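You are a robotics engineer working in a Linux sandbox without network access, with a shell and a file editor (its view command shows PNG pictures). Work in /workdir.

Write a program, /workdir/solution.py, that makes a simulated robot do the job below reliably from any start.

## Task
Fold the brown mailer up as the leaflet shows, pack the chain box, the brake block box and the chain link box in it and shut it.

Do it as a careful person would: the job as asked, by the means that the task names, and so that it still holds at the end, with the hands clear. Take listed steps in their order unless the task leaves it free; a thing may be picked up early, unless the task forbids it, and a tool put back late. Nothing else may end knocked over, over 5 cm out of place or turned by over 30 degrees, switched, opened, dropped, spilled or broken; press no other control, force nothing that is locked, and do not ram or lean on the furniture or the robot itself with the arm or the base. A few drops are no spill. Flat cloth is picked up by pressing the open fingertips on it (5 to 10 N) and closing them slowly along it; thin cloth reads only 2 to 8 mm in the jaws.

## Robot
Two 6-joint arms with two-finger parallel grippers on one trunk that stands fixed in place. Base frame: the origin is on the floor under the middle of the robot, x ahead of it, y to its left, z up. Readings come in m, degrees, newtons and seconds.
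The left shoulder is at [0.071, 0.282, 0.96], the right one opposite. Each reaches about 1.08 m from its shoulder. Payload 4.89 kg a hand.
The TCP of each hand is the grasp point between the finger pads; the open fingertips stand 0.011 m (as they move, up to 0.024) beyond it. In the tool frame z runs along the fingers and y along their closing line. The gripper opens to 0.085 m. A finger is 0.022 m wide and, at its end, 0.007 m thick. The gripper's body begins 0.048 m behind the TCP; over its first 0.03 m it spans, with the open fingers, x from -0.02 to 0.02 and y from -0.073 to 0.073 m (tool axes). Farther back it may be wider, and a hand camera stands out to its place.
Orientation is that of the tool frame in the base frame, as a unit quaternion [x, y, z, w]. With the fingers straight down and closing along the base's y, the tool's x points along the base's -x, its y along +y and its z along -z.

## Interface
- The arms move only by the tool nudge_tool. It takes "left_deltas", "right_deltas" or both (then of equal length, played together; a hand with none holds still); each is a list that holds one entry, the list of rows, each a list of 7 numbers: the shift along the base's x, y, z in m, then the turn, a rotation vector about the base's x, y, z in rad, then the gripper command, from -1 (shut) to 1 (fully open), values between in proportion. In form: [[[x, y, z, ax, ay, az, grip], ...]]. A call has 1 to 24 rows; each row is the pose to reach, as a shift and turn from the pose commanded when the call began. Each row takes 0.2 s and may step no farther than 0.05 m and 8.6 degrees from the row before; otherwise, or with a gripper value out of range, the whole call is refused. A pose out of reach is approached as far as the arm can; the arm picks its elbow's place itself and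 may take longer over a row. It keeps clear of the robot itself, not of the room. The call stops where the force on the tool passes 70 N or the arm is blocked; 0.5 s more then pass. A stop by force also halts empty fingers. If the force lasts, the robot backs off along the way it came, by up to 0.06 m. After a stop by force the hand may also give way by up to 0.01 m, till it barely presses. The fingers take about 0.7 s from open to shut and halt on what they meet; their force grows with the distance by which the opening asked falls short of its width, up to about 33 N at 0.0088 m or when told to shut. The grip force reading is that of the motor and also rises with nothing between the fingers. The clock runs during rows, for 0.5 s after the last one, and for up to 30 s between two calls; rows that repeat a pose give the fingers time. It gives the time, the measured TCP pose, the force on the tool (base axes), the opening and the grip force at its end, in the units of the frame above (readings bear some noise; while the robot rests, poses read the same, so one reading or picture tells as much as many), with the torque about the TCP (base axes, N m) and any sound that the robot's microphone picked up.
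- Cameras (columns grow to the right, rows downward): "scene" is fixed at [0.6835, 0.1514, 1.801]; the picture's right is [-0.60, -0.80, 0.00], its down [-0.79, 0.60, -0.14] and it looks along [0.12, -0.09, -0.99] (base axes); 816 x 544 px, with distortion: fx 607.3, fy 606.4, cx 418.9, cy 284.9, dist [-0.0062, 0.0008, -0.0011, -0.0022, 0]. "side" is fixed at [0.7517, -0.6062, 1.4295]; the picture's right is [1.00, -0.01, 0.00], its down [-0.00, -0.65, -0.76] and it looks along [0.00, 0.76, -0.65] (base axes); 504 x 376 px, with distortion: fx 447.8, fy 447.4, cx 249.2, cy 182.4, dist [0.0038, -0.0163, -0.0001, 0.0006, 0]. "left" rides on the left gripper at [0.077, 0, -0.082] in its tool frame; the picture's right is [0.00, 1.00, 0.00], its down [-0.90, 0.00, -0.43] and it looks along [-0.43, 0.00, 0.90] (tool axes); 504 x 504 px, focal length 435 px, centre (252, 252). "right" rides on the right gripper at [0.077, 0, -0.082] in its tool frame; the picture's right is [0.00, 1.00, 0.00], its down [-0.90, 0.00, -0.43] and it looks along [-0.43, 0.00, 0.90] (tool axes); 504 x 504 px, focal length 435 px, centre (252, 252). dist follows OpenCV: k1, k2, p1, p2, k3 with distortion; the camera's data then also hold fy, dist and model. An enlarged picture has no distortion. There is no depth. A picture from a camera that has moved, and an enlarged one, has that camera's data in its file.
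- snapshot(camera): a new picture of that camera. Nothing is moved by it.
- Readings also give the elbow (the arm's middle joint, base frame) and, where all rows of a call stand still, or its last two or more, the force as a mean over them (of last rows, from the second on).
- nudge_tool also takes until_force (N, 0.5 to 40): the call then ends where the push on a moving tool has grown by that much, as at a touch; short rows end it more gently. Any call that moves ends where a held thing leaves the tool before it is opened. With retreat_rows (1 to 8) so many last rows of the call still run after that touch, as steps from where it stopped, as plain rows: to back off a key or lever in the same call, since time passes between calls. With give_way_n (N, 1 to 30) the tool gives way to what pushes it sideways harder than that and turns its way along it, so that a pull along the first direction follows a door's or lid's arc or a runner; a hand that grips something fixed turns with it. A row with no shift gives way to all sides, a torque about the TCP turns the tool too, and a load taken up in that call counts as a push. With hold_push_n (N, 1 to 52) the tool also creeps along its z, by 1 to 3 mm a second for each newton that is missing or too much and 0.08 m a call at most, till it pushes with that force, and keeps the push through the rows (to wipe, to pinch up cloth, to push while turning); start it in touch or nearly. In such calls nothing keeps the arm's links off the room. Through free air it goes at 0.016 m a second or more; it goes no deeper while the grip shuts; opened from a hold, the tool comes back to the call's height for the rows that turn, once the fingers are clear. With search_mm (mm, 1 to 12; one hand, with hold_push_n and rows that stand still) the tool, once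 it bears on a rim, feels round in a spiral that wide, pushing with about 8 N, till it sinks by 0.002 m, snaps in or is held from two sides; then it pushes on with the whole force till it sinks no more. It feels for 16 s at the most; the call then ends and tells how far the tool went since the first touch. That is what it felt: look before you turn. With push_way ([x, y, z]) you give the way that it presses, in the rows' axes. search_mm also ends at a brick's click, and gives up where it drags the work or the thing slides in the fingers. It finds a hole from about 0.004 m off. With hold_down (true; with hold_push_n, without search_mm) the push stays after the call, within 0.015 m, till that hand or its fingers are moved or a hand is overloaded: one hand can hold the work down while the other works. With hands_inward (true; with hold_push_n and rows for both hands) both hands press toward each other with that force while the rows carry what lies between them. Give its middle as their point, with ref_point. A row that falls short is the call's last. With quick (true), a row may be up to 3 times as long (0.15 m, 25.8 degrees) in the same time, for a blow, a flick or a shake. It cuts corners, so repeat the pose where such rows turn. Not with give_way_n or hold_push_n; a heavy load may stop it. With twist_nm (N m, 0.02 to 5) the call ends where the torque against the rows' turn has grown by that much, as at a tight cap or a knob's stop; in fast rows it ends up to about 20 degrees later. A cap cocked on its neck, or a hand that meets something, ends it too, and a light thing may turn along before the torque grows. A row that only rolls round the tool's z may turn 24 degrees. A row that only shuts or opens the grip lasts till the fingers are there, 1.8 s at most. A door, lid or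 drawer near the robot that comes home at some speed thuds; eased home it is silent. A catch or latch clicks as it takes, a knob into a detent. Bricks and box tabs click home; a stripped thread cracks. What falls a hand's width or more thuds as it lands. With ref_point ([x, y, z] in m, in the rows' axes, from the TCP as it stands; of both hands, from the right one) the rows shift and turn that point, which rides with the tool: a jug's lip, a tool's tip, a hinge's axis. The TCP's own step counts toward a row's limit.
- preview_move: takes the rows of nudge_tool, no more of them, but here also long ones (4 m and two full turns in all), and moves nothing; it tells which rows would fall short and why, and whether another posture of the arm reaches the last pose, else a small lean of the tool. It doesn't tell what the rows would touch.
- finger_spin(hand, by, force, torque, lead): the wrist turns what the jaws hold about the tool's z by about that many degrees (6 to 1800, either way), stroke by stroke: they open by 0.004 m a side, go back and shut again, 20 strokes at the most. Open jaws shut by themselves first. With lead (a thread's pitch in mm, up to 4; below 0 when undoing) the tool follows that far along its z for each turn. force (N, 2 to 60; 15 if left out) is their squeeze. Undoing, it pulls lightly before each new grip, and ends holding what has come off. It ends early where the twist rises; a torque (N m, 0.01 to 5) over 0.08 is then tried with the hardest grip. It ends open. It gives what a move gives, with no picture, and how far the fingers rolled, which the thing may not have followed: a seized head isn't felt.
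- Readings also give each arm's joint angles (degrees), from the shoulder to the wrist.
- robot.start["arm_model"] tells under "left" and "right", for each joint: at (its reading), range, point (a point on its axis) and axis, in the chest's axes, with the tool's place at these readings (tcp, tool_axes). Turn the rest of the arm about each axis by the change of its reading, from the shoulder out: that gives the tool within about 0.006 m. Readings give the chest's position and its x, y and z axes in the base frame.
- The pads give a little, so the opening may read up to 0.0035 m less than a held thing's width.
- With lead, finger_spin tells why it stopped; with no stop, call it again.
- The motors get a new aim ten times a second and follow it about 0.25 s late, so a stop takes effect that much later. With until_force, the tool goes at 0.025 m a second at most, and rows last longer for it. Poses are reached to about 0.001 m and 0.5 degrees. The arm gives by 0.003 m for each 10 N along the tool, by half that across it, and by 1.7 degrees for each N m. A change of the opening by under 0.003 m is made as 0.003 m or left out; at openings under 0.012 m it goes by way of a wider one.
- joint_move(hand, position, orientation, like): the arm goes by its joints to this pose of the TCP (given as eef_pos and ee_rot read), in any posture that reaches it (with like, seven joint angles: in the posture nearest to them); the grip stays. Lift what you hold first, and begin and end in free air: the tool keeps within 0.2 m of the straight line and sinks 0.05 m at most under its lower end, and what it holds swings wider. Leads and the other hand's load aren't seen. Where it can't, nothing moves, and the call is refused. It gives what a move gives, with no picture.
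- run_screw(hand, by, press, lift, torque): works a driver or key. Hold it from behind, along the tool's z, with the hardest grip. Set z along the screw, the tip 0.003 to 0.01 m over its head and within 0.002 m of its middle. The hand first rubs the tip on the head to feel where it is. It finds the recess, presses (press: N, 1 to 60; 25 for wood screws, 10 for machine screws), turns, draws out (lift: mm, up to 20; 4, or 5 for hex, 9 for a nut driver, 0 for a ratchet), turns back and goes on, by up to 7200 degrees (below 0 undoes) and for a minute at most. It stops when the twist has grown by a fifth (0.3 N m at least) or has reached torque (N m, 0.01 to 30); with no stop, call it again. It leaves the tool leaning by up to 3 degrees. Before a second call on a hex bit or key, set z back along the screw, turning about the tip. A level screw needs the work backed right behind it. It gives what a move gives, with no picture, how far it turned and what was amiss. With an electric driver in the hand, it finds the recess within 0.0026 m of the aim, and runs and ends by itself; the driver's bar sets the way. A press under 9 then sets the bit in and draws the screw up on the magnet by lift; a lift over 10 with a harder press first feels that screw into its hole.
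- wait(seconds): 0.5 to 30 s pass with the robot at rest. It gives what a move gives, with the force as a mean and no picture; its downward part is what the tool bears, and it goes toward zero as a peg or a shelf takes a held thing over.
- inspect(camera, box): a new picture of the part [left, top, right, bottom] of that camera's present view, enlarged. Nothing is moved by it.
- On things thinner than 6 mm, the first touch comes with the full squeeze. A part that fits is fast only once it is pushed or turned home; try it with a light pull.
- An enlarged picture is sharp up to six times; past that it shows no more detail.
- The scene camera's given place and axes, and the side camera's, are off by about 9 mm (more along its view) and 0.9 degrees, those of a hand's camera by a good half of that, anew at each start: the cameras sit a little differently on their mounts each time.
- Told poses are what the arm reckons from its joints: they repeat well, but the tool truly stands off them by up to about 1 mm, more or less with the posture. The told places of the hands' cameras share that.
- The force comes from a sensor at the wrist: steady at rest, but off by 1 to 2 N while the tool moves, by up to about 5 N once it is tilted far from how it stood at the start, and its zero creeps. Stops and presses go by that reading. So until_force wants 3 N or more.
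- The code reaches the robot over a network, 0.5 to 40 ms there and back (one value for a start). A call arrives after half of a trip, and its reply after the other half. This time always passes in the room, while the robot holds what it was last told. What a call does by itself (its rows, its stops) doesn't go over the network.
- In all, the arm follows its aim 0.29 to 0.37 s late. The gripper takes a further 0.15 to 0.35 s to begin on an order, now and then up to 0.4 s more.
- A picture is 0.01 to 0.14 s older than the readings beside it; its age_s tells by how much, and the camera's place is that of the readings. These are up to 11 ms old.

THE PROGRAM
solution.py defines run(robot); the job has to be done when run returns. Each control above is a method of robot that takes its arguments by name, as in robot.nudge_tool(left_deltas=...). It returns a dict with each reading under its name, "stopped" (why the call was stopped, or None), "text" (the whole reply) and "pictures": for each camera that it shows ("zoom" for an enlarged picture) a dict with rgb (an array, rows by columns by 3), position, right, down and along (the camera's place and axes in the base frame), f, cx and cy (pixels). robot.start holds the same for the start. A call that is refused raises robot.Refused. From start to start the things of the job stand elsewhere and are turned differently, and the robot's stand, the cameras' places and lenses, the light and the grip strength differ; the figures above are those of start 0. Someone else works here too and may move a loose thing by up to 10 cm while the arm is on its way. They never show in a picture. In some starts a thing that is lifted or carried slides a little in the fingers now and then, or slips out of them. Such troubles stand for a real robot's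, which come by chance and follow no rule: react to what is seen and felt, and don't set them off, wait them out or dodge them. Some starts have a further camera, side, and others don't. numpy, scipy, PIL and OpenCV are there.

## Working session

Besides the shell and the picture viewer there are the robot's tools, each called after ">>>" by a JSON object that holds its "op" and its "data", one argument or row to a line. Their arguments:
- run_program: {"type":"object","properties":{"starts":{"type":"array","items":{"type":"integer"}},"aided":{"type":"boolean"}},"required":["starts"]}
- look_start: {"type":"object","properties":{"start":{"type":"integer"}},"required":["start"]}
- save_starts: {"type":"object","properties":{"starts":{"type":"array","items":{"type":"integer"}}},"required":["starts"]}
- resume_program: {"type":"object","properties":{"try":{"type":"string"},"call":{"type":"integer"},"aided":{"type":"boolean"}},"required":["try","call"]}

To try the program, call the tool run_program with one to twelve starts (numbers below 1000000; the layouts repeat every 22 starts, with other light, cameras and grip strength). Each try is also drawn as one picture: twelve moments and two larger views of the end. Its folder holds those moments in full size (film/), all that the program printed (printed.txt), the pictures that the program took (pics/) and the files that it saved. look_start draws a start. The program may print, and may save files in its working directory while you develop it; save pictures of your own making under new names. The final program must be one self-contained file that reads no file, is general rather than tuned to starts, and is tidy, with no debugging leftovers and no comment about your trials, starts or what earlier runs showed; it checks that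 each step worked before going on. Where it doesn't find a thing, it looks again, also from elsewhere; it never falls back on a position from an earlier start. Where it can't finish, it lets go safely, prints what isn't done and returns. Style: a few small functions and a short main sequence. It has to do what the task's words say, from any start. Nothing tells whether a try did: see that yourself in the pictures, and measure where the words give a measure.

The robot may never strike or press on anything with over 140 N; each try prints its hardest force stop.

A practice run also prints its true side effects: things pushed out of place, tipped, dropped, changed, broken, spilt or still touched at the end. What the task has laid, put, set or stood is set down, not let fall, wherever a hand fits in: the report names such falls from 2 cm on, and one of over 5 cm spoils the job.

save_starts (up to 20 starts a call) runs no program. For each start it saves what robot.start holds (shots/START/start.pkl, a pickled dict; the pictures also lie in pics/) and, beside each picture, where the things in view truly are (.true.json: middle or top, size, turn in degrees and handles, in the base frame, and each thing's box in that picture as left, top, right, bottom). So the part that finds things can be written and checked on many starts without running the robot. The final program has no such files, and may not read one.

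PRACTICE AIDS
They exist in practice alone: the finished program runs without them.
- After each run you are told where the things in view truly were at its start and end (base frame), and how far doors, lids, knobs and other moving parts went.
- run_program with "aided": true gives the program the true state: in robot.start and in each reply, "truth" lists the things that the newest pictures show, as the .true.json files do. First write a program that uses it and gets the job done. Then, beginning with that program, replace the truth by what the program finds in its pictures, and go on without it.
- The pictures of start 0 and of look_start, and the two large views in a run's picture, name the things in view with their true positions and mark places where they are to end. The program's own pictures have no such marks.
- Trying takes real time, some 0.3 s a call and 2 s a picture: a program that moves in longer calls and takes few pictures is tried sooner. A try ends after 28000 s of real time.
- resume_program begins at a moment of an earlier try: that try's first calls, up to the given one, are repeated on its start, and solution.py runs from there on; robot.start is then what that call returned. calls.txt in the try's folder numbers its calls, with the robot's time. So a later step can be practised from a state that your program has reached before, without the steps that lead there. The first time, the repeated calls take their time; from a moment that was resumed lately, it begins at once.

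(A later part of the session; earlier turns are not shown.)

```bash
cd /workdir && cat src/a_head.py src/b_model.py src/g_main.py
```

```text
"""Fold the flat mailer, pack the three cartons in it and shut it.

Lengths are in mm and angles in degrees. The steps work in the mailer's frame:
its origin is on the table under the middle of the mailer's floor, X runs
toward the lid, Y to the left and Z up.
"""
import contextlib
import itertools
import re

import cv2
import numpy as np
from scipy.optimize import least_squares
from scipy.spatial import cKDTree
from scipy.spatial.transform import Rotation as Rot

TABLE = 740.0
HANDS = ('left', 'right')
SIDE = {'left': 1, 'right': -1}
OTHER = {'left': 'right', 'right': 'left'}
EX, EY, EZ = np.eye(3)


class Failed(Exception):
    """A step did not work."""


class Lost(Failed):
    """A carton is not in sight, or no longer in the fingers."""


def need(condition, complaint, trouble=Failed):
    if not condition:
        raise trouble(complaint)


# ---------------------------------------------------------------- geometry

def vec(*values):
    return np.array(values, float)


def unit(v):
    return np.asarray(v, float) / np.linalg.norm(v, axis=-1, keepdims=True)


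def sin(angle):
    return np.sin(np.radians(angle))


def cos(angle):
    return np.cos(np.radians(angle))


def turn(axis, angle):
    return Rot.from_rotvec(unit(axis) * np.radians(angle))


def place(pose, points):
    """Base coordinates of points given in a frame (x, y, yaw) on the table."""
    x, y, yaw = pose
    return np.asarray(points) @ turn(EZ, yaw).as_matrix().T + (x, y, TABLE)


def unplace(pose, points):
    x, y, yaw = pose
    return (points - vec(x, y, TABLE)) @ turn(EZ, yaw).as_matrix()


def rectangle(x0, x1, y0, y1):
    return np.array([(x0, y0), (x1, y0), (x1, y1), (x0, y1)], float)


def rim(outline, z, step):
    """Points round a convex outline at height z, and their outward normals."""
    points, normals = [], []
    for a, b in zip(outline, np.roll(outline, -1, 0)):
        normal = unit((b[1] - a[1], a[0] - b[0], 0))
        normal *= np.sign(normal[:2] @ (a - outline.mean(0)))
        count = round(np.linalg.norm(b - a) / step)
        points += [(*(a + (b - a) * (i + .5) / count), z) for i in range(count)]
        normals += [normal] * count
    return np.array(points), np.array(normals)


def within(outline, points, margin=0.0):
    """Which points lie in a convex outline that is grown by the margin."""
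    normals = unit((np.roll(outline, -1, 0) - outline)[:, ::-1] * (1, -1))
    normals *= np.sign(normals[0] @ (outline[0] - outline.mean(0)))
    return (points[..., :2] @ normals.T < (outline * normals).sum(1) + margin).all(-1)


# -------------------------------------------------------- the mailer's shape

def die_cut():
    """The flat blank's panels as name: (parent, way outward, crease's place, outline)."""
    half_tuck = [(238, 77), (282.5, 77), (291, 75.3), (298, 70.6), (302.8, 63.4), (304.5, 55)]
    ear = np.array([(57.5, 90), (126, 90), (124, 117), (110, 141), (62, 141), (58, 137)])
    wing = np.array([(131, 82), (134.5, 100), (142, 113), (156, 128), (178, 145), (209, 145), (231.5, 82)])
    inner = np.array([(-53.5, 173.1), (53.5, 173.1), (50.5, 242), (-50.5, 242)])
    panels = {
        'floor': (None, EX, 0, rectangle(-56.5, 56.5, -93.3, 93.3)),
        'front wall': ('floor', -EX, 56.5, rectangle(-127.5, -56.5, -90, 90)),
        'back wall': ('floor', EX, 56.5, rectangle(56.5, 129.6, -90, 90)),
        'lid': ('back wall', EX, 129.6, rectangle(129.6, 238, -82, 82)),
        'tuck flap': ('lid', EX, 238, np.array(half_tuck + [(x, -y) for x, y in half_tuck[::-1]]))}
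    for side, s in SIDE.items():
        panels.update({
            f'{side} front ear': ('front wall', s * EY, 90, ear * (-1, s)),
            f'{side} back ear': ('back wall', s * EY, 90, ear * (1, s)),
            f'{side} wing': ('lid', s * EY, 82, wing * (1, s)),
            f'{side} outer wall': ('floor', s * EY, 93.3, rectangle(-57.5, 57.5, s * 93.3, s * 166.3)),
            f'{side} wall top': (f'{side} outer wall', s * EY, 166.3,
                                 rectangle(-53.5, 53.5, s * 166.3, s * 173.1)),
            f'{side} inner wall': (f'{side} wall top', s * EY, 173.1, inner * (1, s))})
    return panels


CARD = 3.0
PANELS = die_cut()
SLOTS = [rectangle(x - 11.5, x + 11.5, y - 2.3, y + 2.3) for x in (-29.5, 29.5) for y in (-86, 86)]


def blank_rim(step):
    """Points and normals along the flat blank's outline."""
    points, normals = map(np.vstack, zip(*(rim(p[3], CARD, step) for p in PANELS.values())))
    free = ~np.any([within(p[3], points + 5 * normals) for p in PANELS.values()], 0)
    return points[free], normals[free]


def folded(folds):
    """Each panel's rotation and shift from where it lies in the flat blank."""
    moves = {None: (np.eye(3), np.zeros(3))}
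    for name, (parent, way, crease, _) in PANELS.items():
        rotation, shift = moves[parent]
        fold = turn(np.cross(way, EZ), folds.get(name, 0)).as_matrix()
        pivot = way * crease + EZ * CARD / 2
        moves[name] = rotation @ fold, rotation @ (pivot - fold @ pivot) + shift
    return moves


def panel_edges(name):
    """Middles and directions of short pieces of a panel's edges, and the crease that each lies on."""
    outlines = [PANELS[name][3]] + (SLOTS if name == 'floor' else [])
    middles, normals = map(np.vstack, zip(*(rim(o, z, 12) for o in outlines for z in (0, CARD))))
    creases = np.full(len(middles), -1)
    for i, (other, (parent, way, crease, outline)) in enumerate(PANELS.items()):
        if parent and name in (other, parent):
            creases[(abs(middles @ way - crease) < .1) & within(outline, middles, 1)] = i
    middles -= normals * ((creases >= 0) * middles[:, 2] / 2)[:, None]
    return middles, np.cross(EZ, normals), creases


EDGES = {name: panel_edges(name) for name in PANELS}


def visible_edges(moves, folds, eye):
    """The pieces of cut edges and of bent creases that no panel hides from the eye."""
    shown = np.array([abs(folds.get(name, 0)) > 25 for name in PANELS] + [True])
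    pieces = [(middles[shown[creases]] @ moves[name][0].T + moves[name][1], ways[shown[creases]] @ moves[name][0].T)
              for name, (middles, ways, creases) in EDGES.items()]
    middles, ways = map(np.vstack, zip(*pieces))
    for name, (*_, outline) in PANELS.items():
        rotation, shift = moves[name]
        near, far = (middles - shift) @ rotation, (eye - shift) @ rotation
        part = (CARD / 2 - near[:, 2]) / (far[2] - near[:, 2] + 1e-9)
        hidden = (part > 0) & (part < 1) & within(outline, near + part[:, None] * (far - near))
        middles, ways = middles[~hidden], ways[~hidden]
    return middles, ways


BOARD = 9.0
CARTONS = {'chain box': ((115, 52, 18), 'blue'),
           'brake block box': ((85, 48, 18), 'red'),
           'chain link box': ((66, 42, 17), 'green')}


# -------------------------------------------------------------- the sequence

def raise_ends(rig):
    fold(rig, 'left', 'back wall', 55, raise_back_wall)
    pin(rig, 'right', 25, -20, leaning('right', 35, 5))
    fold(rig, 'left', 'front wall', 80, raise_front_wall)


def fold_ears(rig):
    """Each hand folds the ears on its side and creases its inner wall, while the other holds the floor down."""
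    for hand in HANDS:
        fold(rig, hand, f'{hand} front ear', 90, fold_ear, -1)
        fold(rig, hand, f'{hand} back ear', 90, fold_ear, 1)
        fold(rig, hand, f'{hand} inner wall', 89, crease_inner_wall)
        rig.shift(OTHER[hand], EZ * 100)
        if hand == 'left':
            rig.move({'left': [at((-30, 150, 130), leaning('left', 20), 0)], 'right': [at((0, -190, 120))]})
            rig.go('left', at((0, 10, 110)))
            pin(rig, 'left', 0, 8, leaning('left', 20))
        look(rig, 'right')


def lock_sides(rig):
    hold_back_wall(rig)
    fold(rig, 'right', 'lid', -15, lean_lid_back)
    right_front_wall(rig)
    raise_outer_wall(rig, 'right')
    roll_side(rig, 'right')
    rig.press('right', 30, hold_down=True)
    prop_front_wall(rig)
    lock_side(rig, 'right')
    grip_wall(rig, 'right')
    rig.go('left', at((-95, 60, 55)))
    look(rig, 'left')
    raise_outer_wall(rig, 'left')
    roll_side(rig, 'left')
    lock_side(rig, 'left')
    seat_side(rig, 'right')
    grip_wall(rig, 'right')
    unclamp(rig, 'left')


def change_hands(rig, holder):
    clamp(rig, holder)
    unclamp(rig, OTHER[holder])
    look(rig, OTHER[holder])


def pack_cartons(rig):
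    slide_box(rig, 'right', -out_of_reach(rig))
    look(rig, 'left')
    change_hands(rig, 'left')
    pack(rig, 'chain box', CARD, 90, 9.5)
    pack(rig, 'brake block box', CARD + 18, 0, 2)
    pack(rig, 'chain link box', CARD + 36, 0, 2)
    look(rig, 'right')


def shut_mailer(rig):
    fold(rig, 'right', 'right wing', 94, crease_wing)
    change_hands(rig, 'right')
    fold(rig, 'left', 'tuck flap', 61, crease_tuck_flap)
    fold(rig, 'left', 'left wing', 94, crease_wing)
    unclamp(rig, 'right')
    look(rig, 'right')
    fold(rig, 'left', 'lid', 90, shut_lid)
    need(rig.folds['lid'] > 84, 'the lid does not stay shut')


def let_go(rig):
    """Set down what is carried, open the fingers and take both hands clear."""
    def release(hand):
        rig.sync(hand)
        if rig.loaded:
            set_down(rig, at(rig.tip(hand) * (1, 1, 0)))
        rig.go(hand, at(rig.tip(hand)), *jaws(min(85, rig.opening(hand) + 15)))

    def back_out(hand):
        rig.shift(hand, -rig.aimed(hand)[1].apply(EZ * 70), speed=80)

    def rise(hand):
        x, y, z = rig.tip(hand)
        rig.go(hand, at((min(x, 0), y, max(z, 240))), speed=100)

    for hand in reversed(HANDS):
        for move in (release, back_out, rise) if rig.tip(hand)[2] < 280 else ():
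            with contextlib.suppress(Failed, rig.robot.Refused):
                move(hand)
        with contextlib.suppress(Failed, rig.robot.Refused):
            park(rig, [hand])


STAGES = {'finding the mailer': survey,
          'raising its front and back walls': raise_ends,
          'folding its ears in': fold_ears,
          'locking its side walls': lock_sides,
          'packing the three boxes': pack_cartons,
          'shutting the lid': shut_mailer}


def run(robot):
    rig, left_to_do = Rig(robot), list(STAGES)
    try:
        while left_to_do:
            STAGES[left_to_do[0]](rig)
            left_to_do.pop(0)
        print('The mailer is folded, packed and shut.')
    except Exception as trouble:
        print(f"Stopped: {trouble}. Not done: {', '.join(left_to_do)}.")
    let_go(rig)
```

```bash
cd /workdir && cat src/e_steps.py
```

```text
# ------------------------------------------------------- looking and holding

def park(rig, hands):
    """Take the hands out of the overhead camera's view of the table."""
    rig.move({hand: [at(unplace(rig.pose, vec(450, 50 + SIDE[hand] * 480, TABLE + 300)), rig.frame.inv() * DOWN, 0)]
              for hand in hands}, speed=220)


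def survey(rig):
    """Find the blank, and calibrate the cameras on it."""
    park(rig, HANDS)
    fixed = sorted(set(rig.errors) - set(HANDS))
    for camera in (fixed * 3)[:3]:
        pose, score = find_blank(rig.snapshot(camera))
        if score < .45:
            continue
        views = [rig.close_up('scene', place(pose, EX * 80), 300)]
        rig.pose = np.clip(pose, (650, 170, 0), (765, 300, 0))  # keeps the viewpoints within reach
        for hand, stations in (('left', ((20, 130, 0, 0), (20, -130, 0, 0), (60, 0, 60, -14), (40, 0, -90, 5))),
                               ('right', ((40, 0, 70, 28), (20, -130, 0, 15)))):
            for x, y, yaw, ahead in stations:
                rig.go(hand, viewpoint(vec(x, y, 0), turn(EZ, yaw) * leaning(hand, 0, ahead), 380), at(), speed=220)
                views.append(rig.snapshot(hand))
            park(rig, [hand])
        with contextlib.suppress(Failed):
            rig.pose = calibrate(views, pose)
            return
    raise Failed('the flat mailer is not found')


def look(rig, hand, expected=()):
    """Update the mailer's pose and folds from a free hand's camera and the overhead one."""
    rig.folds.update(expected)
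    loose = [name for name in rig.folds if name in expected or name in rig.loose]
    for bearing, span, unsure, least in ((40, 25, expected, .23), (25, 50, loose, .2), (50, 110, loose, .14)):
        rig.go(hand, lookout(hand, bearing), at())
        views = [rig.snapshot(hand), rig.close_up('scene', place(rig.pose, (20, 0, 40)), 205 + span)]
        pose, folds = fit_mailer(views, rig.pose, rig.folds, loose, unsure, span)
        if clarity(views, pose, folds) > least:
            rig.pose, rig.folds = pose, folds
            return
    raise Failed('the mailer cannot be made out')


def pin(rig, hand, x, y, rot, force=30):
    """Hold the floor down with the shut fingers."""
    rig.go(hand, at((x, y, 45), rot, 0), at((x, y, 13)))
    rig.press(hand, force, 7, hold_down=True)
    eased = rig.aimed(hand)[0] + rig.force(hand) * (.3, .3, 0)
    rig.go(hand, *[at(eased)] * 3, hold_push_n=force, push_way=[0, 0, -1], hold_down=True)
    need(rig.force(hand)[2] > force / 2, 'the fingers do not bear on the floor of the mailer')


def pinches(rig, hand, layers):
    """Shut the fingers, and tell whether so many layers of card are between them."""
    rig.go(hand, *jaws(0, 4))
    return abs(rig.opening(hand) - layers * CARD - 1) < 2.6


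def grip_wall(rig, hand):
    """Shut the fingers on the side wall that they straddle, and hold the box down by it."""
    need(pinches(rig, hand, 3), f'the {hand} wall is not between the fingers')
    rig.press(hand, 14, hold_down=True)


def clamp(rig, hand):
    """Hold the box by the finished side wall on this hand's side."""
    s = SIDE[hand]
    rig.go(hand, at((-70, s * 130, 120), leaning(hand, 0, 35), 30), at((-60, s * 90, 100)), at((-25, s * 90, 50)))
    grip_wall(rig, hand)


def slide_to_height(rig, hand, z):
    """Move the fingers up or down the side wall that they straddle."""
    tip = rig.tip(hand)
    rig.go(hand, at(tip), *jaws(20, 2), at((0, tip[1], z)))


def unclamp(rig, hand):
    tip = rig.tip(hand)
    rig.go(hand, at(tip), *jaws(24, 2), at(tip + (-35, 0, 55)), at(tip + (-45, SIDE[hand] * 50, 75)))


def slide_blank(rig, goal, edge):
    """Hold the blank between fingertips in two opposite notches and slide it, first sideways to clear the cartons."""
    def notches(poses, play, height):
        def notch(hand, pose):
            tip = place(pose, (diagonal * SIDE[hand] * (68.5 + play), SIDE[hand] * (148 + play), height[hand]))
            return at(unplace(rig.pose, tip), rig.frame.inv() * outreach(hand, tip) * turn(EZ, pose[2]) * DOWN, 0)
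        return {hand: [notch(hand, pose) for pose in poses] for hand in HANDS}

    diagonal = -1 if rig.pose[2] < -3 and place(rig.pose, (-80, -160, 0))[0] < edge + 15 else 1
    for z in (70, 6):
        rig.move(notches([rig.pose], 12, dict.fromkeys(HANDS, z)))
    push = {'hold_push_n': 4, 'push_way': [0, 0, -1]}
    rig.move(dict.fromkeys(HANDS, jaws(0, 5)), **push)
    on_table = {hand: rig.aimed(hand)[0][2] for hand in HANDS}
    aside = vec(rig.pose[0], max(rig.pose[1], goal[1]), rig.pose[2])
    rig.move(notches([rig.pose, *np.linspace(aside, goal, 9)], 1, on_table), speed=50, spin=15, **push)
    rig.pose = goal.copy()
    for z in (6, 80):
        rig.move(notches([goal], 8, dict.fromkeys(HANDS, z)))
    rig.move({hand: [at((-40, s * 220, 150))] for hand, s in SIDE.items()})


def workplace(rig, edge):
    """The pose in which the blank is folded: its front wall over the table's edge, and clear of the cartons' board."""
    goal = vec(edge + 76, 215, 0)
    for name in CARTONS:
        x, y, _ = place(search_carton(rig, name), rim(rectangle(-85, 85, -50, 50), 0, 10)[0]).T
        goal[1] = max(goal[1], *y + np.interp(x - goal[0], (25, 80, 160), (277, 268, 175)))
    return goal


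def place_blank(rig):
    park(rig, HANDS)
    edge = find_table_edge(rig.snapshot('scene'), rig.pose[1])
    goal = workplace(rig, edge)
    for _ in range(5):
        if (abs(goal - rig.pose) < (6, 8, 3)).all():
            return
        slide_blank(rig, goal, edge)
        look(rig, 'left')
    raise Failed('the blank does not slide to the edge of the table')


# ------------------------------------------------------------------ folding

def fold(rig, hand, panel, rest, step, *details):
    """Repeat a folding step until the pictures show the panel resting near this angle."""
    for _ in range(3):
        step(rig, hand, *details)
        look(rig, hand, {panel: rest})
        if rig.folds[panel] * np.sign(rest) > abs(rest) - 8 - abs(rest) / 8:
            return
    raise Failed(f'the {panel} does not stay folded')


def raise_back_wall(rig, hand):
    """Tip the blank over the table's edge, get a finger under the tuck flap and swing it over."""
    def under_flap(angle):
        slip = np.interp(angle, (0, 45, 90, 130), (25, 22, 12, 0))
        return at((56.5 + 197 * cos(angle) + 13 * sin(min(angle, 90)), 59, 1.5 + 197 * sin(angle) - slip))

    place_blank(rig)
    other, scoop = OTHER[hand], turn(EZ, 13) * leaning(hand, 62) * turn(EZ, -30)
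    rig.move({hand: [at((100, 150, 120), DOWN, 0), at((250, 125, 50), scoop), at((250, 115, 26))],
              other: [at((-124, -60, 120), leaning(other, 25, 10), 0), at((-124, -30, 60)), at((-124, -30, 12))]})
    rig.go(other, at((-124, -30, -7)), speed=20)
    rig.go(hand, at((250, 59, 26)), speed=80)
    rig.move({hand: [at((252, 59, 18))], other: [at((-124, -30, 15))]}, speed=20)
    slanted = aim((1, .35, -1.1), -EX)
    rig.go(other, at((-60, -10, 60), slanted))
    pin(rig, other, -31, 0, slanted)
    rig.go(hand, *map(under_flap, (*range(20, 131, 10), 134)))
    rig.go(hand, *map(under_flap, range(130, 45, -10)))
    rig.shift(hand, EY * 160)
    rig.go(hand, at((0, 230, 200)))
    rig.go(other, at((-31, 0, 30)), at((-20, -10, 50)), at((20, -20, 50), leaning(other, 35, 5)))


def raise_front_wall(rig, hand):
    def outside(angle, radius=55):
        rot = leaning(hand, 0, np.interp(angle, (40, 100), (35, 0)))
        face = vec(-56.5, 45, 1.5) + turn(EY, angle).apply((-radius, 0, -1.5))
        return at(face + rot.apply(EX * 11), rot, 0)

    rig.go(hand, at((-160, 45, 60)), outside(10, 82), outside(-9, 82), outside(-10, 70))
    rig.go(hand, *[outside(angle, np.interp(angle, (0, 40), (64, 55))) for angle in range(1, 142, 10)])
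    rig.wait(10)
    rig.go(hand, *map(outside, (120, 100, 80, 65)), outside(60, 95))


def fold_ear(rig, hand, end):
    """Sweep an ear in past square; end is -1 for the front one and 1 for the back one."""
    s = SIDE[hand]

    def sweep(x, y, swivel=0, z=18):
        return at((end * x, s * y, z), turn(EZ, s * end * swivel) * leaning(hand, 56), 0)

    rig.go(hand, sweep(40, 200, 0, 130), sweep(95, 185, 0, 40), sweep(95, 126))
    rig.go(hand, sweep(62, 126), sweep(42, 120), sweep(28, 106, 10), sweep(22, 88, 15), sweep(22, 70, 18),
           sweep(28, 55, 18), sweep(39.5 + 1.5 * end, 46, 18), speed=80)
    rig.wait(1.5)
    rig.go(hand, sweep(28, 55, 18), sweep(22, 70, 18), sweep(24, 120, 10), sweep(30, 185, 0, 40), sweep(0, 200, 0, 130))


def crease_inner_wall(rig, hand):
    """Lift the inner wall by friction on its edge, and push it over so that it stays upright."""
    s, first = SIDE[hand], max(0, rig.folds.get(f'{hand} inner wall', 0))
    inward, flap, y = -s * EY, vec(0, s * 71, -1.5), s * (189 + 69 * cos(first))
    rig.go(hand, at((0, y, 90), aim(-EZ, inward), 0), at((0, y, 5)))
    rig.go(hand, at((0, y, -4)), until_force=3, speed=10)
    rig.go(hand, at((0, y - s * 2, rig.tip(hand)[2] + .4)))
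    rig.go(hand, *[at()] * 7, hold_push_n=5, push_way=rig.frame.apply(inward).tolist())
    crease = rig.aimed(hand)[0] - turn(s * EX, first).apply(flap)

    def on_edge(angle):
        return at(crease + turn(s * EX, first + angle).apply(flap + inward * 2.5 * min(1, angle / 6)))

    def on_face(angle, radius=52):
        return at(vec(0, s * 185, 3) + turn(s * EX, angle).apply((0, s * radius, -1.5)))

    rig.go(hand, *map(on_edge, (1.5, 3, 5, 8, 12, 16, *np.arange(20, 77 - first, 5.6))))
    rig.go(hand, on_face(86, 62), on_face(95, 54), *map(on_face, np.linspace(105, 160, 6)), speed=60)
    rig.wait(8)
    rig.go(hand, on_face(130), on_face(100), on_face(70, 55), on_face(60, 100), on_face(70, 140))


def hold_back_wall(rig):
    """Pull the back wall upright by its left ear, and hold the box down by that ear."""
    def on_ear(angle, back=0, gap=0):
        tilt, rot = turn(EY, 90 - angle), leaning('left', 0, 16)
        return at(vec(56.5, 0, 1.5) + tilt.apply(vec(-24, 90, 9) - rot.apply(EZ * back)), tilt * rot, gap)

    angle = rig.folds['back wall']
    rig.go('left', at((20, 200, 130), DOWN), on_ear(angle, 85, 30), on_ear(angle, 30, 30), *jaws(12, 2),
           on_ear(angle, 0, 12))
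    need(pinches(rig, 'left', 1), 'the ear is not between the fingers')
    rig.go('left', *[on_ear(a, -1) for a in np.linspace(angle, 92, 5)])
    rig.press('left', 25, 7, hold_down=True)
    look(rig, 'right', {'back wall': 90})
    need(rig.folds['back wall'] > 80, 'the back wall is not upright')


def right_front_wall(rig):
    """Push the front wall upright."""
    rig.go('right', at((-110, -120, 110), leaning('right', 20), 0), at((-110, -65, 55)), at((-70, -65, 55)))
    rig.go('right', at((-110, -65, 55)))


def raise_outer_wall(rig, hand):
    """Pinch the upright inner wall and lift the outer wall by it."""
    s = SIDE[hand]

    def pinch(angle, gap=0, back=0):
        across = 10 - .6 * angle
        crease = vec(-15, s * (93.3 + 80 * cos(angle)), 1.5 + 80 * sin(angle))
        return at(crease + turn(EX, -s * across).apply(EZ * (45 + back)), leaning(hand, across, 13), gap)

    rig.go(hand, pinch(0, 40, 60), pinch(0, 40))
    need(pinches(rig, hand, 1), f'the {hand} inner wall is not between the fingers')
    rig.go(hand, *map(pinch, (5, 10, 20, 30, 40, 50)), speed=40)
    rig.wait(3)
    need(rig.opening(hand) > 1.5 and abs(rig.force(hand)[1]) < 15, f'the {hand} outer wall does not come up')
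    rig.go(hand, pinch(40), pinch(30))
    rig.go(hand, *jaws(30, 2), pinch(30, 30, 50))
    rig.folds.update({f'{hand} outer wall': 29, f'{hand} inner wall': 72})
    look(rig, hand)


def roll_side(rig, hand):
    """Push the outer wall upright with one finger, then squeeze the inner wall down over the ears."""
    s = SIDE[hand]

    def outer_finger(y, z, across, gap):
        rot = leaning(hand, across, 10)
        return at(vec(-8, s * y, z) - rot.apply(EY * s * gap / 2), rot, gap)

    rig.clicks = 0
    rig.go(hand, outer_finger(240, 120, 20, 58), outer_finger(225, 35, 55, 70), outer_finger(160, 28, 55, 70))
    rig.go(hand, outer_finger(140, 45, 55, 70), outer_finger(118, 57, 52, 66), outer_finger(96, 58, 45, 58), speed=100)
    rig.go(hand, outer_finger(96, 56, 30, 58), outer_finger(96, 53, 15, 56), outer_finger(96, 50, 0, 50))
    for gap in (35, 22, 14, 10, 6):
        rig.go(hand, outer_finger(min(95.5, 90 + gap / 2), 46, 0, gap), at(), speed=40)
    rot = leaning(hand, 0, 15)
    rig.go(hand, *jaws(15, 2), at((-5, s * 89, 46), rot), at((0, s * 88.5, 14)), speed=60)
    rig.go(hand, at((0, s * 90, 13), rot, 0), *jaws(0))


def prop_front_wall(rig):
    """Let the ear go and keep the front wall upright, so that its ear is out of the wall top's way."""
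    tip = rig.tip('left')
    rig.go('left', at(tip + EZ * 2), *jaws(14, 2), at(tip + (-20, 0, 82)), at((-90, 60, 90)),
           *[at((x, 60, 55)) for x in (-88, -78, -72, -68, -65)], speed=240)


def lock_side(rig, hand):
    """Press the wall's top down with the palm till its tabs click into the floor's slots."""
    for force in (38, 50):
        rig.press(hand, force)
    rig.press(hand, 45, 8, gap=20)
    for _ in range(3):
        if rig.clicks < 2:
            rig.press(hand, 52, 8, gap=0)
            rig.press(hand, 52, 8, gap=20)
    need(rig.clicks >= 2, f'the tabs of the {hand} wall do not click home')
    slide_to_height(rig, hand, 46)
    rig.folds.update({name: 90 for name in PANELS if re.search('wall|ear', name) and OTHER[hand] not in name})
    rig.loose -= {'front wall', 'back wall'}


def seat_side(rig, hand):
    """Press the first wall's top once more: it only lies flat now that the front wall stands square."""
    slide_to_height(rig, hand, 14)
    rig.press(hand, 45, 8)
    slide_to_height(rig, hand, 46)


# ------------------------------------------------------------------ the lid

LID_CREASE = vec(57.5, 0, 74.6)
LID = 108.4


def upward(angle):
    """The direction that is tilted from straight up toward the front by this angle."""
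    return vec(-sin(angle), 0, cos(angle))


def lean_lid_back(rig, hand):
    """Bend the lid back, so that its wings clear the side walls; the push is nearly in line with the holding hand."""
    s = SIDE[hand]
    arc = [at(LID_CREASE + 145 * upward(angle) - (8, s * 30, 0)) for angle in (10, 0, -10, -20, -30)]
    beside = at((0, s * 60, 240), aim((.55, -s * .65, -.55), -EX), 0)
    rig.go(hand, beside, *arc, speed=80)
    rig.wait(4)
    rig.go(hand, *arc[::-1], beside)


def crease_tuck_flap(rig, hand):
    """Slide the open fingers onto the flap from the side, pinch it and turn it in past square."""
    s, first = SIDE[hand], (rig.folds['lid'], rig.folds.get('tuck flap', 0))

    def pinch(lid, flap, y=30, gap=0):
        along = upward(lid + flap)
        return at(LID_CREASE + LID * upward(lid) + 36 * along + EY * s * y, aim(-along - .7 * s * EY, s * EY), gap)

    rig.go(hand, at((0, s * 130, 260)), pinch(*first, 125, 50), pinch(*first, gap=50))
    need(pinches(rig, hand, 1), 'the tuck flap is not between the fingers')
    rig.go(hand, *[pinch(*angles) for angles in np.linspace(first, (-38, 108), 11)])
    rig.wait(6)
    rig.go(hand, pinch(-30, 85), pinch(-22, 65))
    rig.go(hand, *jaws(40, 2), pinch(-22, 65, 125, 40))


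def crease_wing(rig, hand):
    """Sweep one of the lid's wings in past square."""
    s, tilt = SIDE[hand], turn(EY, 4 - rig.folds['lid'])

    def sweep(out, y, swivel=0, up=40):
        return at(LID_CREASE + tilt.apply((-out, s * y, up)), tilt * turn(EZ, s * swivel) * leaning(hand, 62), 0)

    rig.go(hand, sweep(40, 200, 0, 70), sweep(-35, 185), sweep(-35, 129))
    rig.go(hand, sweep(-10, 129), sweep(5, 126), sweep(19, 118), sweep(31, 103, 10), sweep(35, 82, 15),
           sweep(35, 63, 18), sweep(28, 48, 18), sweep(16, 39, 18), speed=80)
    rig.wait(1.5)
    rig.go(hand, sweep(28, 48, 18), sweep(35, 63, 18), sweep(33, 114, 10), sweep(40, 200, 0, 70))


def shut_lid(rig, hand):
    """Straddle the fold between lid and tuck flap, steer the flap in and press the lid home."""
    s = SIDE[hand]
    crease = LID_CREASE + EY * s * 15

    def straddle(lid, flap, slack=0, above=0):
        ahead = np.clip(lid + flap - 146, 0, 25)
        across, off_lid = upward(ahead - 90), upward(lid - 90)
        front = (LID * upward(lid) + 43 * upward(lid + flap)
                 + upward(lid + flap - 90) * (1.5 + above + 7 * max(0, cos(lid + flap))))
        gap = min(85, (1.5 - front @ off_lid) / (across @ off_lid) + slack)
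        return at(crease + front + across * gap / 2, aim(-upward(ahead), s * EY), gap)

    def on_lid(lid, ahead):
        rear = 66 * upward(lid) + 1.5 * upward(lid - 90)
        return at(crease + rear - upward(ahead - 90) * 42.5, aim(-upward(ahead), s * EY), 85)

    lid, flap = rig.folds['lid'], rig.folds['tuck flap']
    if lid < 60:
        need(lid < 20, 'the tuck flap has missed the box')
        rig.go(hand, at((20, s * 150, 270)), straddle(lid, flap, 50, 35), straddle(lid, flap, 50, 4))
        rig.go(hand, straddle(lid - 2, 72, 50), straddle(lid, 85, 50), straddle(-8, 100, 40), straddle(5, 112, 25),
               straddle(8, 112), speed=25)
        rig.go(hand, *[straddle(angle, 113) for angle in (20, 30, 40, 50, 57)], straddle(64, 110), speed=25)
    else:
        rig.go(hand, on_lid(64, 25))
    rig.go(hand, on_lid(64, 25), on_lid(72, 18), on_lid(80, 10), on_lid(86, 4), on_lid(92, 0), speed=15)
    rig.wait(3)
    rig.shift(hand, EZ * 60)
    rig.folds['tuck flap'] = 90
```

```bash
cd /workdir && cat src/c_vision.py src/d_rig.py
```

```text
# ------------------------------------------------------------------ vision

class View:
    """A picture with its camera; error is how that camera is off its given place."""

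    def __init__(self, camera, data, error, gap=None):
        self.camera, self.data, self.error = camera, data, error
        self.rgb = np.asarray(data['rgb'], np.float32)
        self.shade = np.log(cv2.GaussianBlur(self.rgb.mean(2), (0, 0), .8) + 12)
        if gap is not None:
            rows, columns = np.indices(self.shade.shape)
            fingers = rows > np.where(abs(abs(columns - data['cx']) - 1.8 * gap) < 65, 265, 355)
            self.shade[fingers] = np.nan
        self.slope = np.dstack(np.gradient(self.shade)[::-1])

    def stand(self):
        axes = np.array([self.data[k] for k in ('right', 'down', 'along')], float).T
        position = 1000 * np.asarray(self.data['position']) + axes @ self.error[:3]
        return position, axes @ Rot.from_rotvec(np.radians(self.error[3:])).as_matrix()

    def project(self, points):
        position, axes = self.stand()
        local = (points - position) @ axes
        x, y = np.moveaxis(local[..., :2] / np.maximum(local[..., 2:], 1), -1, 0)
        if self.data.get('dist') is not None:
            k1, k2, p1, p2, k3 = self.data['dist']
            r = x * x + y * y
            grow = 1 + r * (k1 + r * (k2 + r * k3))
            x, y = (x * grow + 2 * p1 * x * y + p2 * (r + 2 * x * x),
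                    y * grow + 2 * p2 * x * y + p1 * (r + 2 * y * y))
        return np.stack([self.data['cx'] + self.data['f'] * x,
                         self.data['cy'] + self.data.get('fy', self.data['f']) * y], -1) - .5

    def sample(self, image, points):
        """The image's values at a grid of base points; NaN outside the picture."""
        pixels = self.project(points).astype(np.float32)
        return cv2.remap(image, pixels, None, cv2.INTER_LINEAR, borderValue=(np.nan,) * 3)


def table_grid(x0, x1, y0, y1, step, height):
    """Level grid of base points; x grows along its columns and y along its rows."""
    x, y = np.meshgrid(np.arange(x0, x1, step), np.arange(y0, y1, step))
    return np.dstack([x, y, np.full(x.shape, TABLE + height)])


def slopes(image, faint):
    """Gradient of an image, its length levelled off toward 1 above faint."""
    slope = np.nan_to_num(np.dstack(np.gradient(image)[::-1]))
    return (slope / np.sqrt((slope ** 2).sum(2, keepdims=True) + faint ** 2)).astype(np.float32)


def best_fit(grid, field, stencil, yaws):
    """Slide and turn a stencil, which gives points and their weights for a yaw, over a field on the grid."""
    step, found = grid[0, 1, 0] - grid[0, 0, 0], []
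    for yaw in yaws:
        points, weights = stencil(yaw)
        cells = np.rint(turn(EZ, yaw).apply(points)[:, :2] / step).astype(int)
        left, top = cells.min(0)
        image = np.zeros((*(np.ptp(cells, axis=0)[::-1] + 1), field.shape[2]), np.float32)
        np.add.at(image, (cells[:, 1] - top, cells[:, 0] - left), weights)
        _, score, _, (column, row) = cv2.minMaxLoc(cv2.matchTemplate(field, image, cv2.TM_CCORR))
        found.append((score, (*grid[row - top, column - left, :2], yaw)))
    score, pose = max(found)
    return np.array(pose), score


def find_blank(view, near=None):
    """Pose of the pale flat blank, near a given one or anywhere on the table, and how well it matches."""
    points, normals = blank_rim(4)
    (x0, y0), (x1, y1), yaws = (200, -600), (1350, 900), range(-180, 180, 2)
    if near is not None:
        outline = place(near, points)[:, :2]
        (x0, y0), (x1, y1), yaws = outline.min(0) - 70, outline.max(0) + 70, near[2] + np.arange(-5, 6)
    grid = table_grid(x0, x1, y0, y1, 4, CARD)
    shade = view.sample(cv2.GaussianBlur(view.shade, (0, 0), 1), grid)
    return best_fit(grid, slopes(cv2.GaussianBlur(shade, (0, 0), 1), .03),
                    lambda yaw: (points, -turn(EZ, yaw).apply(normals)[:, :2] / len(points)), yaws)


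def find_carton(view, name, level, middle, radius, step):
    """Pose of a carton that lies at this level near the middle, and how well its colour and outline match."""
    (length, width, height), colour = CARTONS[name]
    x, y, reach = *middle[:2], radius + length / 2 + 45
    grid = table_grid(x - reach, x + reach, y - reach, y + reach, step, level + height)
    red, green, blue = np.moveaxis(np.log(view.sample(cv2.GaussianBlur(view.rgb, (0, 0), .8), grid) + 12), 2, 0)
    tint = {'red': np.minimum(red + blue - 2 * green, red - blue),
            'green': np.minimum(green - red + .1, green - blue),
            'blue': np.minimum(blue - red, 2 * (blue - green))}[colour]
    across, along = np.moveaxis(slopes(cv2.GaussianBlur(red - blue, (0, 0), .8), .04 * step), 2, 0)
    field = np.dstack([across ** 2, along ** 2, 2 * across * along, np.nan_to_num(np.clip(tint / .15 - .4, 0, 1))])
    outline = rectangle(-length / 2, length / 2, -width / 2, width / 2)
    edge, normals = rim(outline, 0, step)
    area = table_grid(-90, 90, -60, 60, step, 0).reshape(-1, 3)
    area = area[within(outline, area, 24)]
    face, ring = within(outline, area), ~within(outline, area, 10)
    weights = np.zeros((len(edge) + len(area), 4))
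    weights[len(edge):, 3] = face / face.sum() - 2 * ring / ring.sum()

    def stencil(yaw):
        a, b, _ = turn(EZ, yaw).apply(normals).T
        weights[:len(edge), :3] = np.column_stack([a * a, b * b, a * b]) / len(edge)
        return np.vstack([edge, area]), weights

    return best_fit(grid, field, stencil, np.arange(0, 180, step + 1))


def trace(view, points, normals, span):
    """Pixels where the picture darkens most along the normals, and which of them are clear."""
    offsets = np.linspace(-span, span, 81)
    shade = view.sample(view.shade, points[:, None] + offsets[:, None] * normals[:, None])
    size = np.linalg.norm(view.project(points + normals) - view.project(points), axis=1) * span / 40
    drop = -cv2.GaussianBlur(np.gradient(shade, axis=1), (41, 1), .6 / np.median(size)) / size[:, None]
    peak = np.nan_to_num(drop).argmax(1)
    clear = (drop.max(1) > .03) & (peak % 80 > 0)
    return view.project(points + offsets[peak, None] * normals), clear


def calibrate(views, rough):
    """Fit the cameras' errors and the flat blank's pose together to its outline; gives the pose."""
    points, normals = blank_rim(4)
    points = points + 1.2 * normals  # blur makes a pale thing look larger
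    found = [(view, *find_blank(view, rough)) for view in views]
    pose = np.median([own for _, own, _ in found], 0)
    poses = {view: own for view, own, _ in found if (abs(own - pose) < (70, 70, 8)).all()}
    need({view.camera for view in poses} >= {'scene', *HANDS} and len(poses) >= len(views) - 2,
         'the cameras do not agree on where the blank lies')
    errors = {view.camera: view.error for view in poses}

    def misfit(values):
        terms = []
        for (camera, error), value in zip(errors.items(), values[3:].reshape(-1, 6)):
            error[:] = value
            terms.append(value / (4, 4, 8, .4, .4, .4) * (2 if camera in HANDS else 1))
        for view, pixels, across, clear in traces:
            terms.append(((view.project(place(values[:3], points[clear])) - pixels) * across).sum(1))
        return np.concatenate(terms)

    for span, scale in ((9, 4), (5, 1), (3, .5)):
        traces = []
        for view, own in poses.items():
            edge, outward = place(own, points), turn(EZ, own[2]).apply(normals)
            pixels, clear = trace(view, edge, outward, span)
            along = unit(view.project(edge + np.cross(EZ, outward)) - view.project(edge))
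            traces.append((view, pixels[clear], along[clear, ::-1] * (1, -1), clear))
        values = np.concatenate([pose, *errors.values()])
        for loss in ('soft_l1', 'cauchy'):
            values = least_squares(misfit, values, loss=loss, f_scale=scale, x_scale='jac').x
        misfit(values)
        pose = values[:3]
        poses = dict.fromkeys(poses, pose)
    return pose


def contrast(view, middles, ways):
    """How plainly each piece of edge shows in the picture: above 0 if it does, below 0 if not."""
    pixels = view.project(middles)
    step = view.project(middles + 2.5 * ways) - pixels
    slope = sum(cv2.remap(view.slope, (pixels + k * step).astype(np.float32), None, cv2.INTER_LINEAR,
                          borderValue=(np.nan,) * 2) for k in range(-2, 3)) / 5
    across = abs((slope * unit(step + 1e-9)[..., ::-1] * (1, -1)).sum(-1))
    return np.nan_to_num(across / np.hypot(np.linalg.norm(slope, axis=-1), .04)) ** 2 - .2 * np.isfinite(across)


def shares(view, middles, ways):
    """Weights by which pieces that fall on the same line in the picture count as one."""
    pixels = view.project(middles + np.linspace(-4.8, 4.8, 5)[:, None, None] * ways)
    size = view.data['f'] / np.linalg.norm(middles.mean(0) - view.stand()[0])
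    tree = cKDTree(pixels.reshape(-1, 2) / size)
    near = cKDTree(pixels[2] / size).sparse_distance_matrix(tree, 3.6, output_type='ndarray')
    return 1.67 / np.maximum(1.67, np.bincount(near['i'], 1 - near['v'] / 3.6))


def match(views, pose, folds, offsets=np.zeros((1, 3))):
    """How much of the folded mailer's edges the views show, for each offset from the pose."""
    moves, total = folded(folds), 0
    for view in views:
        middles, ways = visible_edges(moves, folds, unplace(pose, view.stand()[0]))
        middles, ways = place(pose, middles), turn(EZ, pose[2]).apply(ways)
        weights = shares(view, middles, ways) * (1.5 if view.camera in HANDS else .9)
        total += contrast(view, middles + offsets[:, None], ways) @ weights
    return total


def fit_pose(views, pose, folds, span, step, turns):
    offsets = table_grid(-span, span + .1, -span, span + .1, step, -TABLE).reshape(-1, 3)
    scores = np.array([match(views, pose + EZ * yaw, folds, offsets) for yaw in turns])
    i, j = np.unravel_index(scores.argmax(), scores.shape)
    return pose + offsets[j] + EZ * turns[i]


def fit_fold(views, pose, folds, name, angles):
    """The best of the angles for one crease; without evidence it stays near the expected one."""
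    expected = folds.get(name, 0)
    return max(angles, key=lambda a: match(views, pose, {**folds, name: a})[0] - min(1.5, abs(a - expected) / 8))


def fit_mailer(views, pose, folds, loose, unsure, span):
    """Fit the mailer's pose and its loose folds; the unsure ones are searched over their whole range."""
    folds = dict(folds)
    pose = fit_pose(views, pose, folds, span, 2.5, np.linspace(-.25, .25, span // 5 * 2 + 1) * span)
    for name in unsure:
        folds[name] = fit_fold(views, pose, folds, name, np.arange(-36, 110, 1.5))
    for step in (1.2, .5):
        for name in loose:
            folds[name] = fit_fold(views, pose, folds, name, folds[name] + step * np.arange(-5, 6))
        pose = fit_pose(views, pose, folds, 4 * step, step, step * np.arange(-1.5, 2, .5))
    return pose, folds


def clarity(views, pose, folds):
    """How plainly the edges show where they should be; those along X or those along Y, whichever show less."""
    shown, lengthwise = [], []
    for view in views:
        middles, ways = visible_edges(folded(folds), folds, unplace(pose, view.stand()[0]))
        values = contrast(view, place(pose, middles)[None], turn(EZ, pose[2]).apply(ways))[0]
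        shown.extend(values[values != 0])
        lengthwise.extend(abs(ways[values != 0, 1]) < .7)
    return min(np.mean(shown, where=np.equal(lengthwise, kind)) for kind in (True, False))


def find_table_edge(view, y):
    """The x of the table's front edge near y, where the grey floor gives way to wood."""
    grid = table_grid(450, 800, y - 400, y + 250, 1, 0)[::10]
    warmth = view.sample(view.rgb[..., 0] - view.rgb[..., 2], grid)
    rise = np.nan_to_num(np.gradient(cv2.GaussianBlur(warmth, (15, 1), 2), axis=1))
    return grid[0, np.median(rise, 0).argmax(), 0]


# ---------------------------------------------------------------- the robot

def aim(fingers, camera_side):
    """Tool orientation from the way the fingers point and the side the camera is on."""
    z = unit(fingers)
    y = unit(np.cross(z, camera_side))
    return Rot.from_matrix(np.column_stack([np.cross(y, z), y, z]))


DOWN = aim(-EZ, -EX)
ARM_AXIS = {hand: vec(60, s * 420) for hand, s in SIDE.items()}  # the uprights about which the arms swing
RIGHT_REACH = vec(780, -130), 360  # middle and half width of the part of the table that the right arm serves


def leaning(hand, across, ahead=0):
    """Fingers down, tilted toward the other hand and away from the robot."""
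    return turn(EY, -ahead) * turn(EX, -SIDE[hand] * across) * DOWN


def outreach(hand, point):
    """The outward lean that a hand needs where the point lies at the end of its arm's reach."""
    outward = vec(*point[:2] - ARM_AXIS[hand], 0)
    return turn(np.cross(outward, EZ), np.clip((np.linalg.norm(outward) - 905) / 4.5, 0, 35))


def finger_length(gap):
    """How far the fingertips stand beyond the TCP."""
    return np.interp(gap, (0, 15, 25, 40, 55, 70, 85), (24, 24.2, 24, 22.7, 20.4, 16.7, 11))


def at(tip=None, rot=None, gap=None):
    """A waypoint for the fingertips in the mailer's frame; what is left out stays as it is."""
    return None if tip is None else np.array(tip, float), rot, gap


def jaws(gap, rows=3):
    """Waypoints that set the opening and give the fingers time."""
    return [at(gap=gap)] * rows


class Rig:
    """The robot, with what it knows of its cameras and of the mailer."""

    def __init__(self, robot):
        self.robot, self.reply = robot, robot.start
        self.pose, self.folds = np.zeros(3), {}
        self.loose = {'front wall', 'back wall', 'lid', 'tuck flap'}
        self.errors = {camera: np.zeros(6) for camera in robot.start['pictures']}
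        self.tcp, self.rot = {}, {}
        self.gap = {hand: min(85, self.opening(hand)) for hand in HANDS}
        self.clicks, self.loaded, self.bearing = 0, False, set()
        for hand in HANDS:
            self.sync(hand)

    @property
    def frame(self):
        return turn(EZ, self.pose[2])

    def opening(self, hand):
        return 1000 * self.reply[f'{hand}_opening']

    def force(self, hand):
        return self.frame.inv().apply(self.reply[f'{hand}_ft_force'])

    def sync(self, hand):
        """Work out the commanded pose from the readings, allowing for the arm's give."""
        force = np.array(self.reply[f'{hand}_ft_force'])
        rot = self.rot[hand] = Rot.from_quat(self.reply[f'{hand}_ee_rot'])
        give = rot.apply(rot.inv().apply(force) * (.29, .29, .5)) * (np.linalg.norm(force) > 4)
        self.tcp[hand] = 1000 * np.array(self.reply[f'{hand}_eef_pos']) - give

    def aimed(self, hand):
        """The waypoint that the hand was last sent to."""
        tip = self.tcp[hand] + self.rot[hand].apply(EZ * finger_length(self.gap[hand]))
        return unplace(self.pose, tip), self.frame.inv() * self.rot[hand], self.gap[hand]

    def tip(self, hand):
        """Where the fingertips are measured to be."""
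        fingers = Rot.from_quat(self.reply[f'{hand}_ee_rot']).apply(EZ * finger_length(self.opening(hand)))
        return unplace(self.pose, 1000 * np.array(self.reply[f'{hand}_eef_pos']) + fingers)

    def rows(self, paths, speed, spin):
        """Cut the hands' paths into rows of (TCP, orientation, opening) in the base frame."""
        rows, here = [], {hand: self.aimed(hand) for hand in paths}
        for goals in itertools.zip_longest(*paths.values(), fillvalue=at()):
            there = {hand: [old if new is None else new for old, new in zip(here[hand], goal)]
                     for hand, goal in zip(paths, goals)}
            swing = {hand: (there[hand][1] * here[hand][1].inv()).as_rotvec() for hand in paths}
            seconds = max(max(np.linalg.norm(there[hand][0] - here[hand][0]) / speed,
                              np.degrees(np.linalg.norm(swing[hand])) / spin) for hand in paths)
            count = max(1, int(np.ceil(seconds / .2 - 1e-6)))
            for t in np.arange(1, count + 1) / count:
                row = {}
                for hand in paths:
                    tip, gap = (here[hand][i] + t * (there[hand][i] - here[hand][i]) for i in (0, 2))
                    rot = self.frame * Rot.from_rotvec(t * swing[hand]) * here[hand][1]
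                    row[hand] = place(self.pose, tip) - rot.apply(EZ * finger_length(gap)), rot, gap
                rows.append(row)
            here = there
        return rows

    def send(self, rows, options):
        deltas = {f'{hand}_deltas': [[
            [*((tcp - self.tcp[hand]) / 1000).tolist(), *(rot * self.rot[hand].inv()).as_rotvec().tolist(),
             float(np.clip(gap / 42.5 - 1, -1, 1))] for tcp, rot, gap in (row[hand] for row in rows)]]
            for hand in rows[0]}
        self.reply = self.robot.nudge_tool(**deltas, **options)
        self.clicks += sum(line.count('click') for line in re.findall('heard:.*', self.reply['text']))
        for hand, last in rows[-1].items():
            self.tcp[hand], self.rot[hand], self.gap[hand] = last

    def check_load(self):
        """Fingers that have reached the opening they were sent to hold no carton."""
        if self.loaded:
            self.loaded = self.opening('right') > self.gap['right'] + 1.5
            need(self.loaded, 'the carton is not in the fingers', Lost)

    def move(self, paths, speed=150, spin=40, **options):
        """Move hands through their waypoints. False tells that an awaited touch ended the move."""
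        for hand in self.bearing & set(paths):
            self.sync(hand)
        self.bearing = self.bearing | set(paths) if 'hold_down' in options else self.bearing - set(paths)
        rows, restarts = self.rows(paths, speed, spin), 0
        while rows:
            self.send(rows[:24], options)
            text, done = self.reply['text'], 24
            halted = self.reply['stopped'] or ('out of reach' if 'out of reach' in text else None)
            for hand in paths if halted else ():
                self.sync(hand)
            self.check_load()
            if halted:
                if 'as much as was asked' in text:
                    return False
                need('held thing' in text and restarts < 6, f'the arm stopped: {halted}')
                done, restarts = int(re.search(r'in row (\d+)', text)[1]) - 1, restarts + 1
            rows = rows[done:]
        for hand in paths:
            off = np.linalg.norm(self.tip(hand) - self.aimed(hand)[0])
            if 'hold_push_n' in options or off > 2.2 and np.linalg.norm(self.force(hand)) < 4:
                self.sync(hand)
        return True

    def go(self, hand, *path, **options):
        return self.move({hand: path}, **options)

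    def shift(self, hand, by, **options):
        return self.go(hand, at(self.aimed(hand)[0] + by), **options)

    def press(self, hand, force, rows=5, gap=None, **options):
        self.go(hand, *jaws(gap, rows), hold_push_n=force, push_way=[0, 0, -1], **options)

    def wait(self, seconds):
        self.reply = self.robot.wait(seconds=seconds)

    def snapshot(self, camera):
        data = self.robot.snapshot(camera=camera)['pictures'][camera]
        return View(camera, data, self.errors[camera], self.gap.get(camera))

    def close_up(self, camera, middle, radius):
        """An enlarged view from a fixed camera of the surroundings of a base point."""
        whole = View(camera, self.robot.start['pictures'][camera], self.errors[camera])
        size = whole.data['f'] * radius / np.linalg.norm(middle - whole.stand()[0])
        box = np.clip(whole.project(middle) + vec(-size, size)[:, None], 0, whole.shade.shape[::-1])
        reply = self.robot.inspect(camera=camera, box=box.astype(int).ravel().tolist())
        return View(camera, reply['pictures']['zoom'], self.errors[camera])


def viewpoint(target, rot, distance):
    """The waypoint at which a hand's camera sees the target, above the shut fingers, from this far."""
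    camera, sight = vec(77, 0, -82), vec(-.24, 0, .97)
    return at(target + rot.apply(EZ * finger_length(0) - camera - sight * distance), rot, 0)


def lookout(hand, bearing):
    """A hand's resting place in front of the mailer, from where its camera sees all of it."""
    s = SIDE[hand]
    return viewpoint(vec(10, s * 30, 40), turn(EZ, -s * bearing) * leaning(hand, 0, 20), 430)
```

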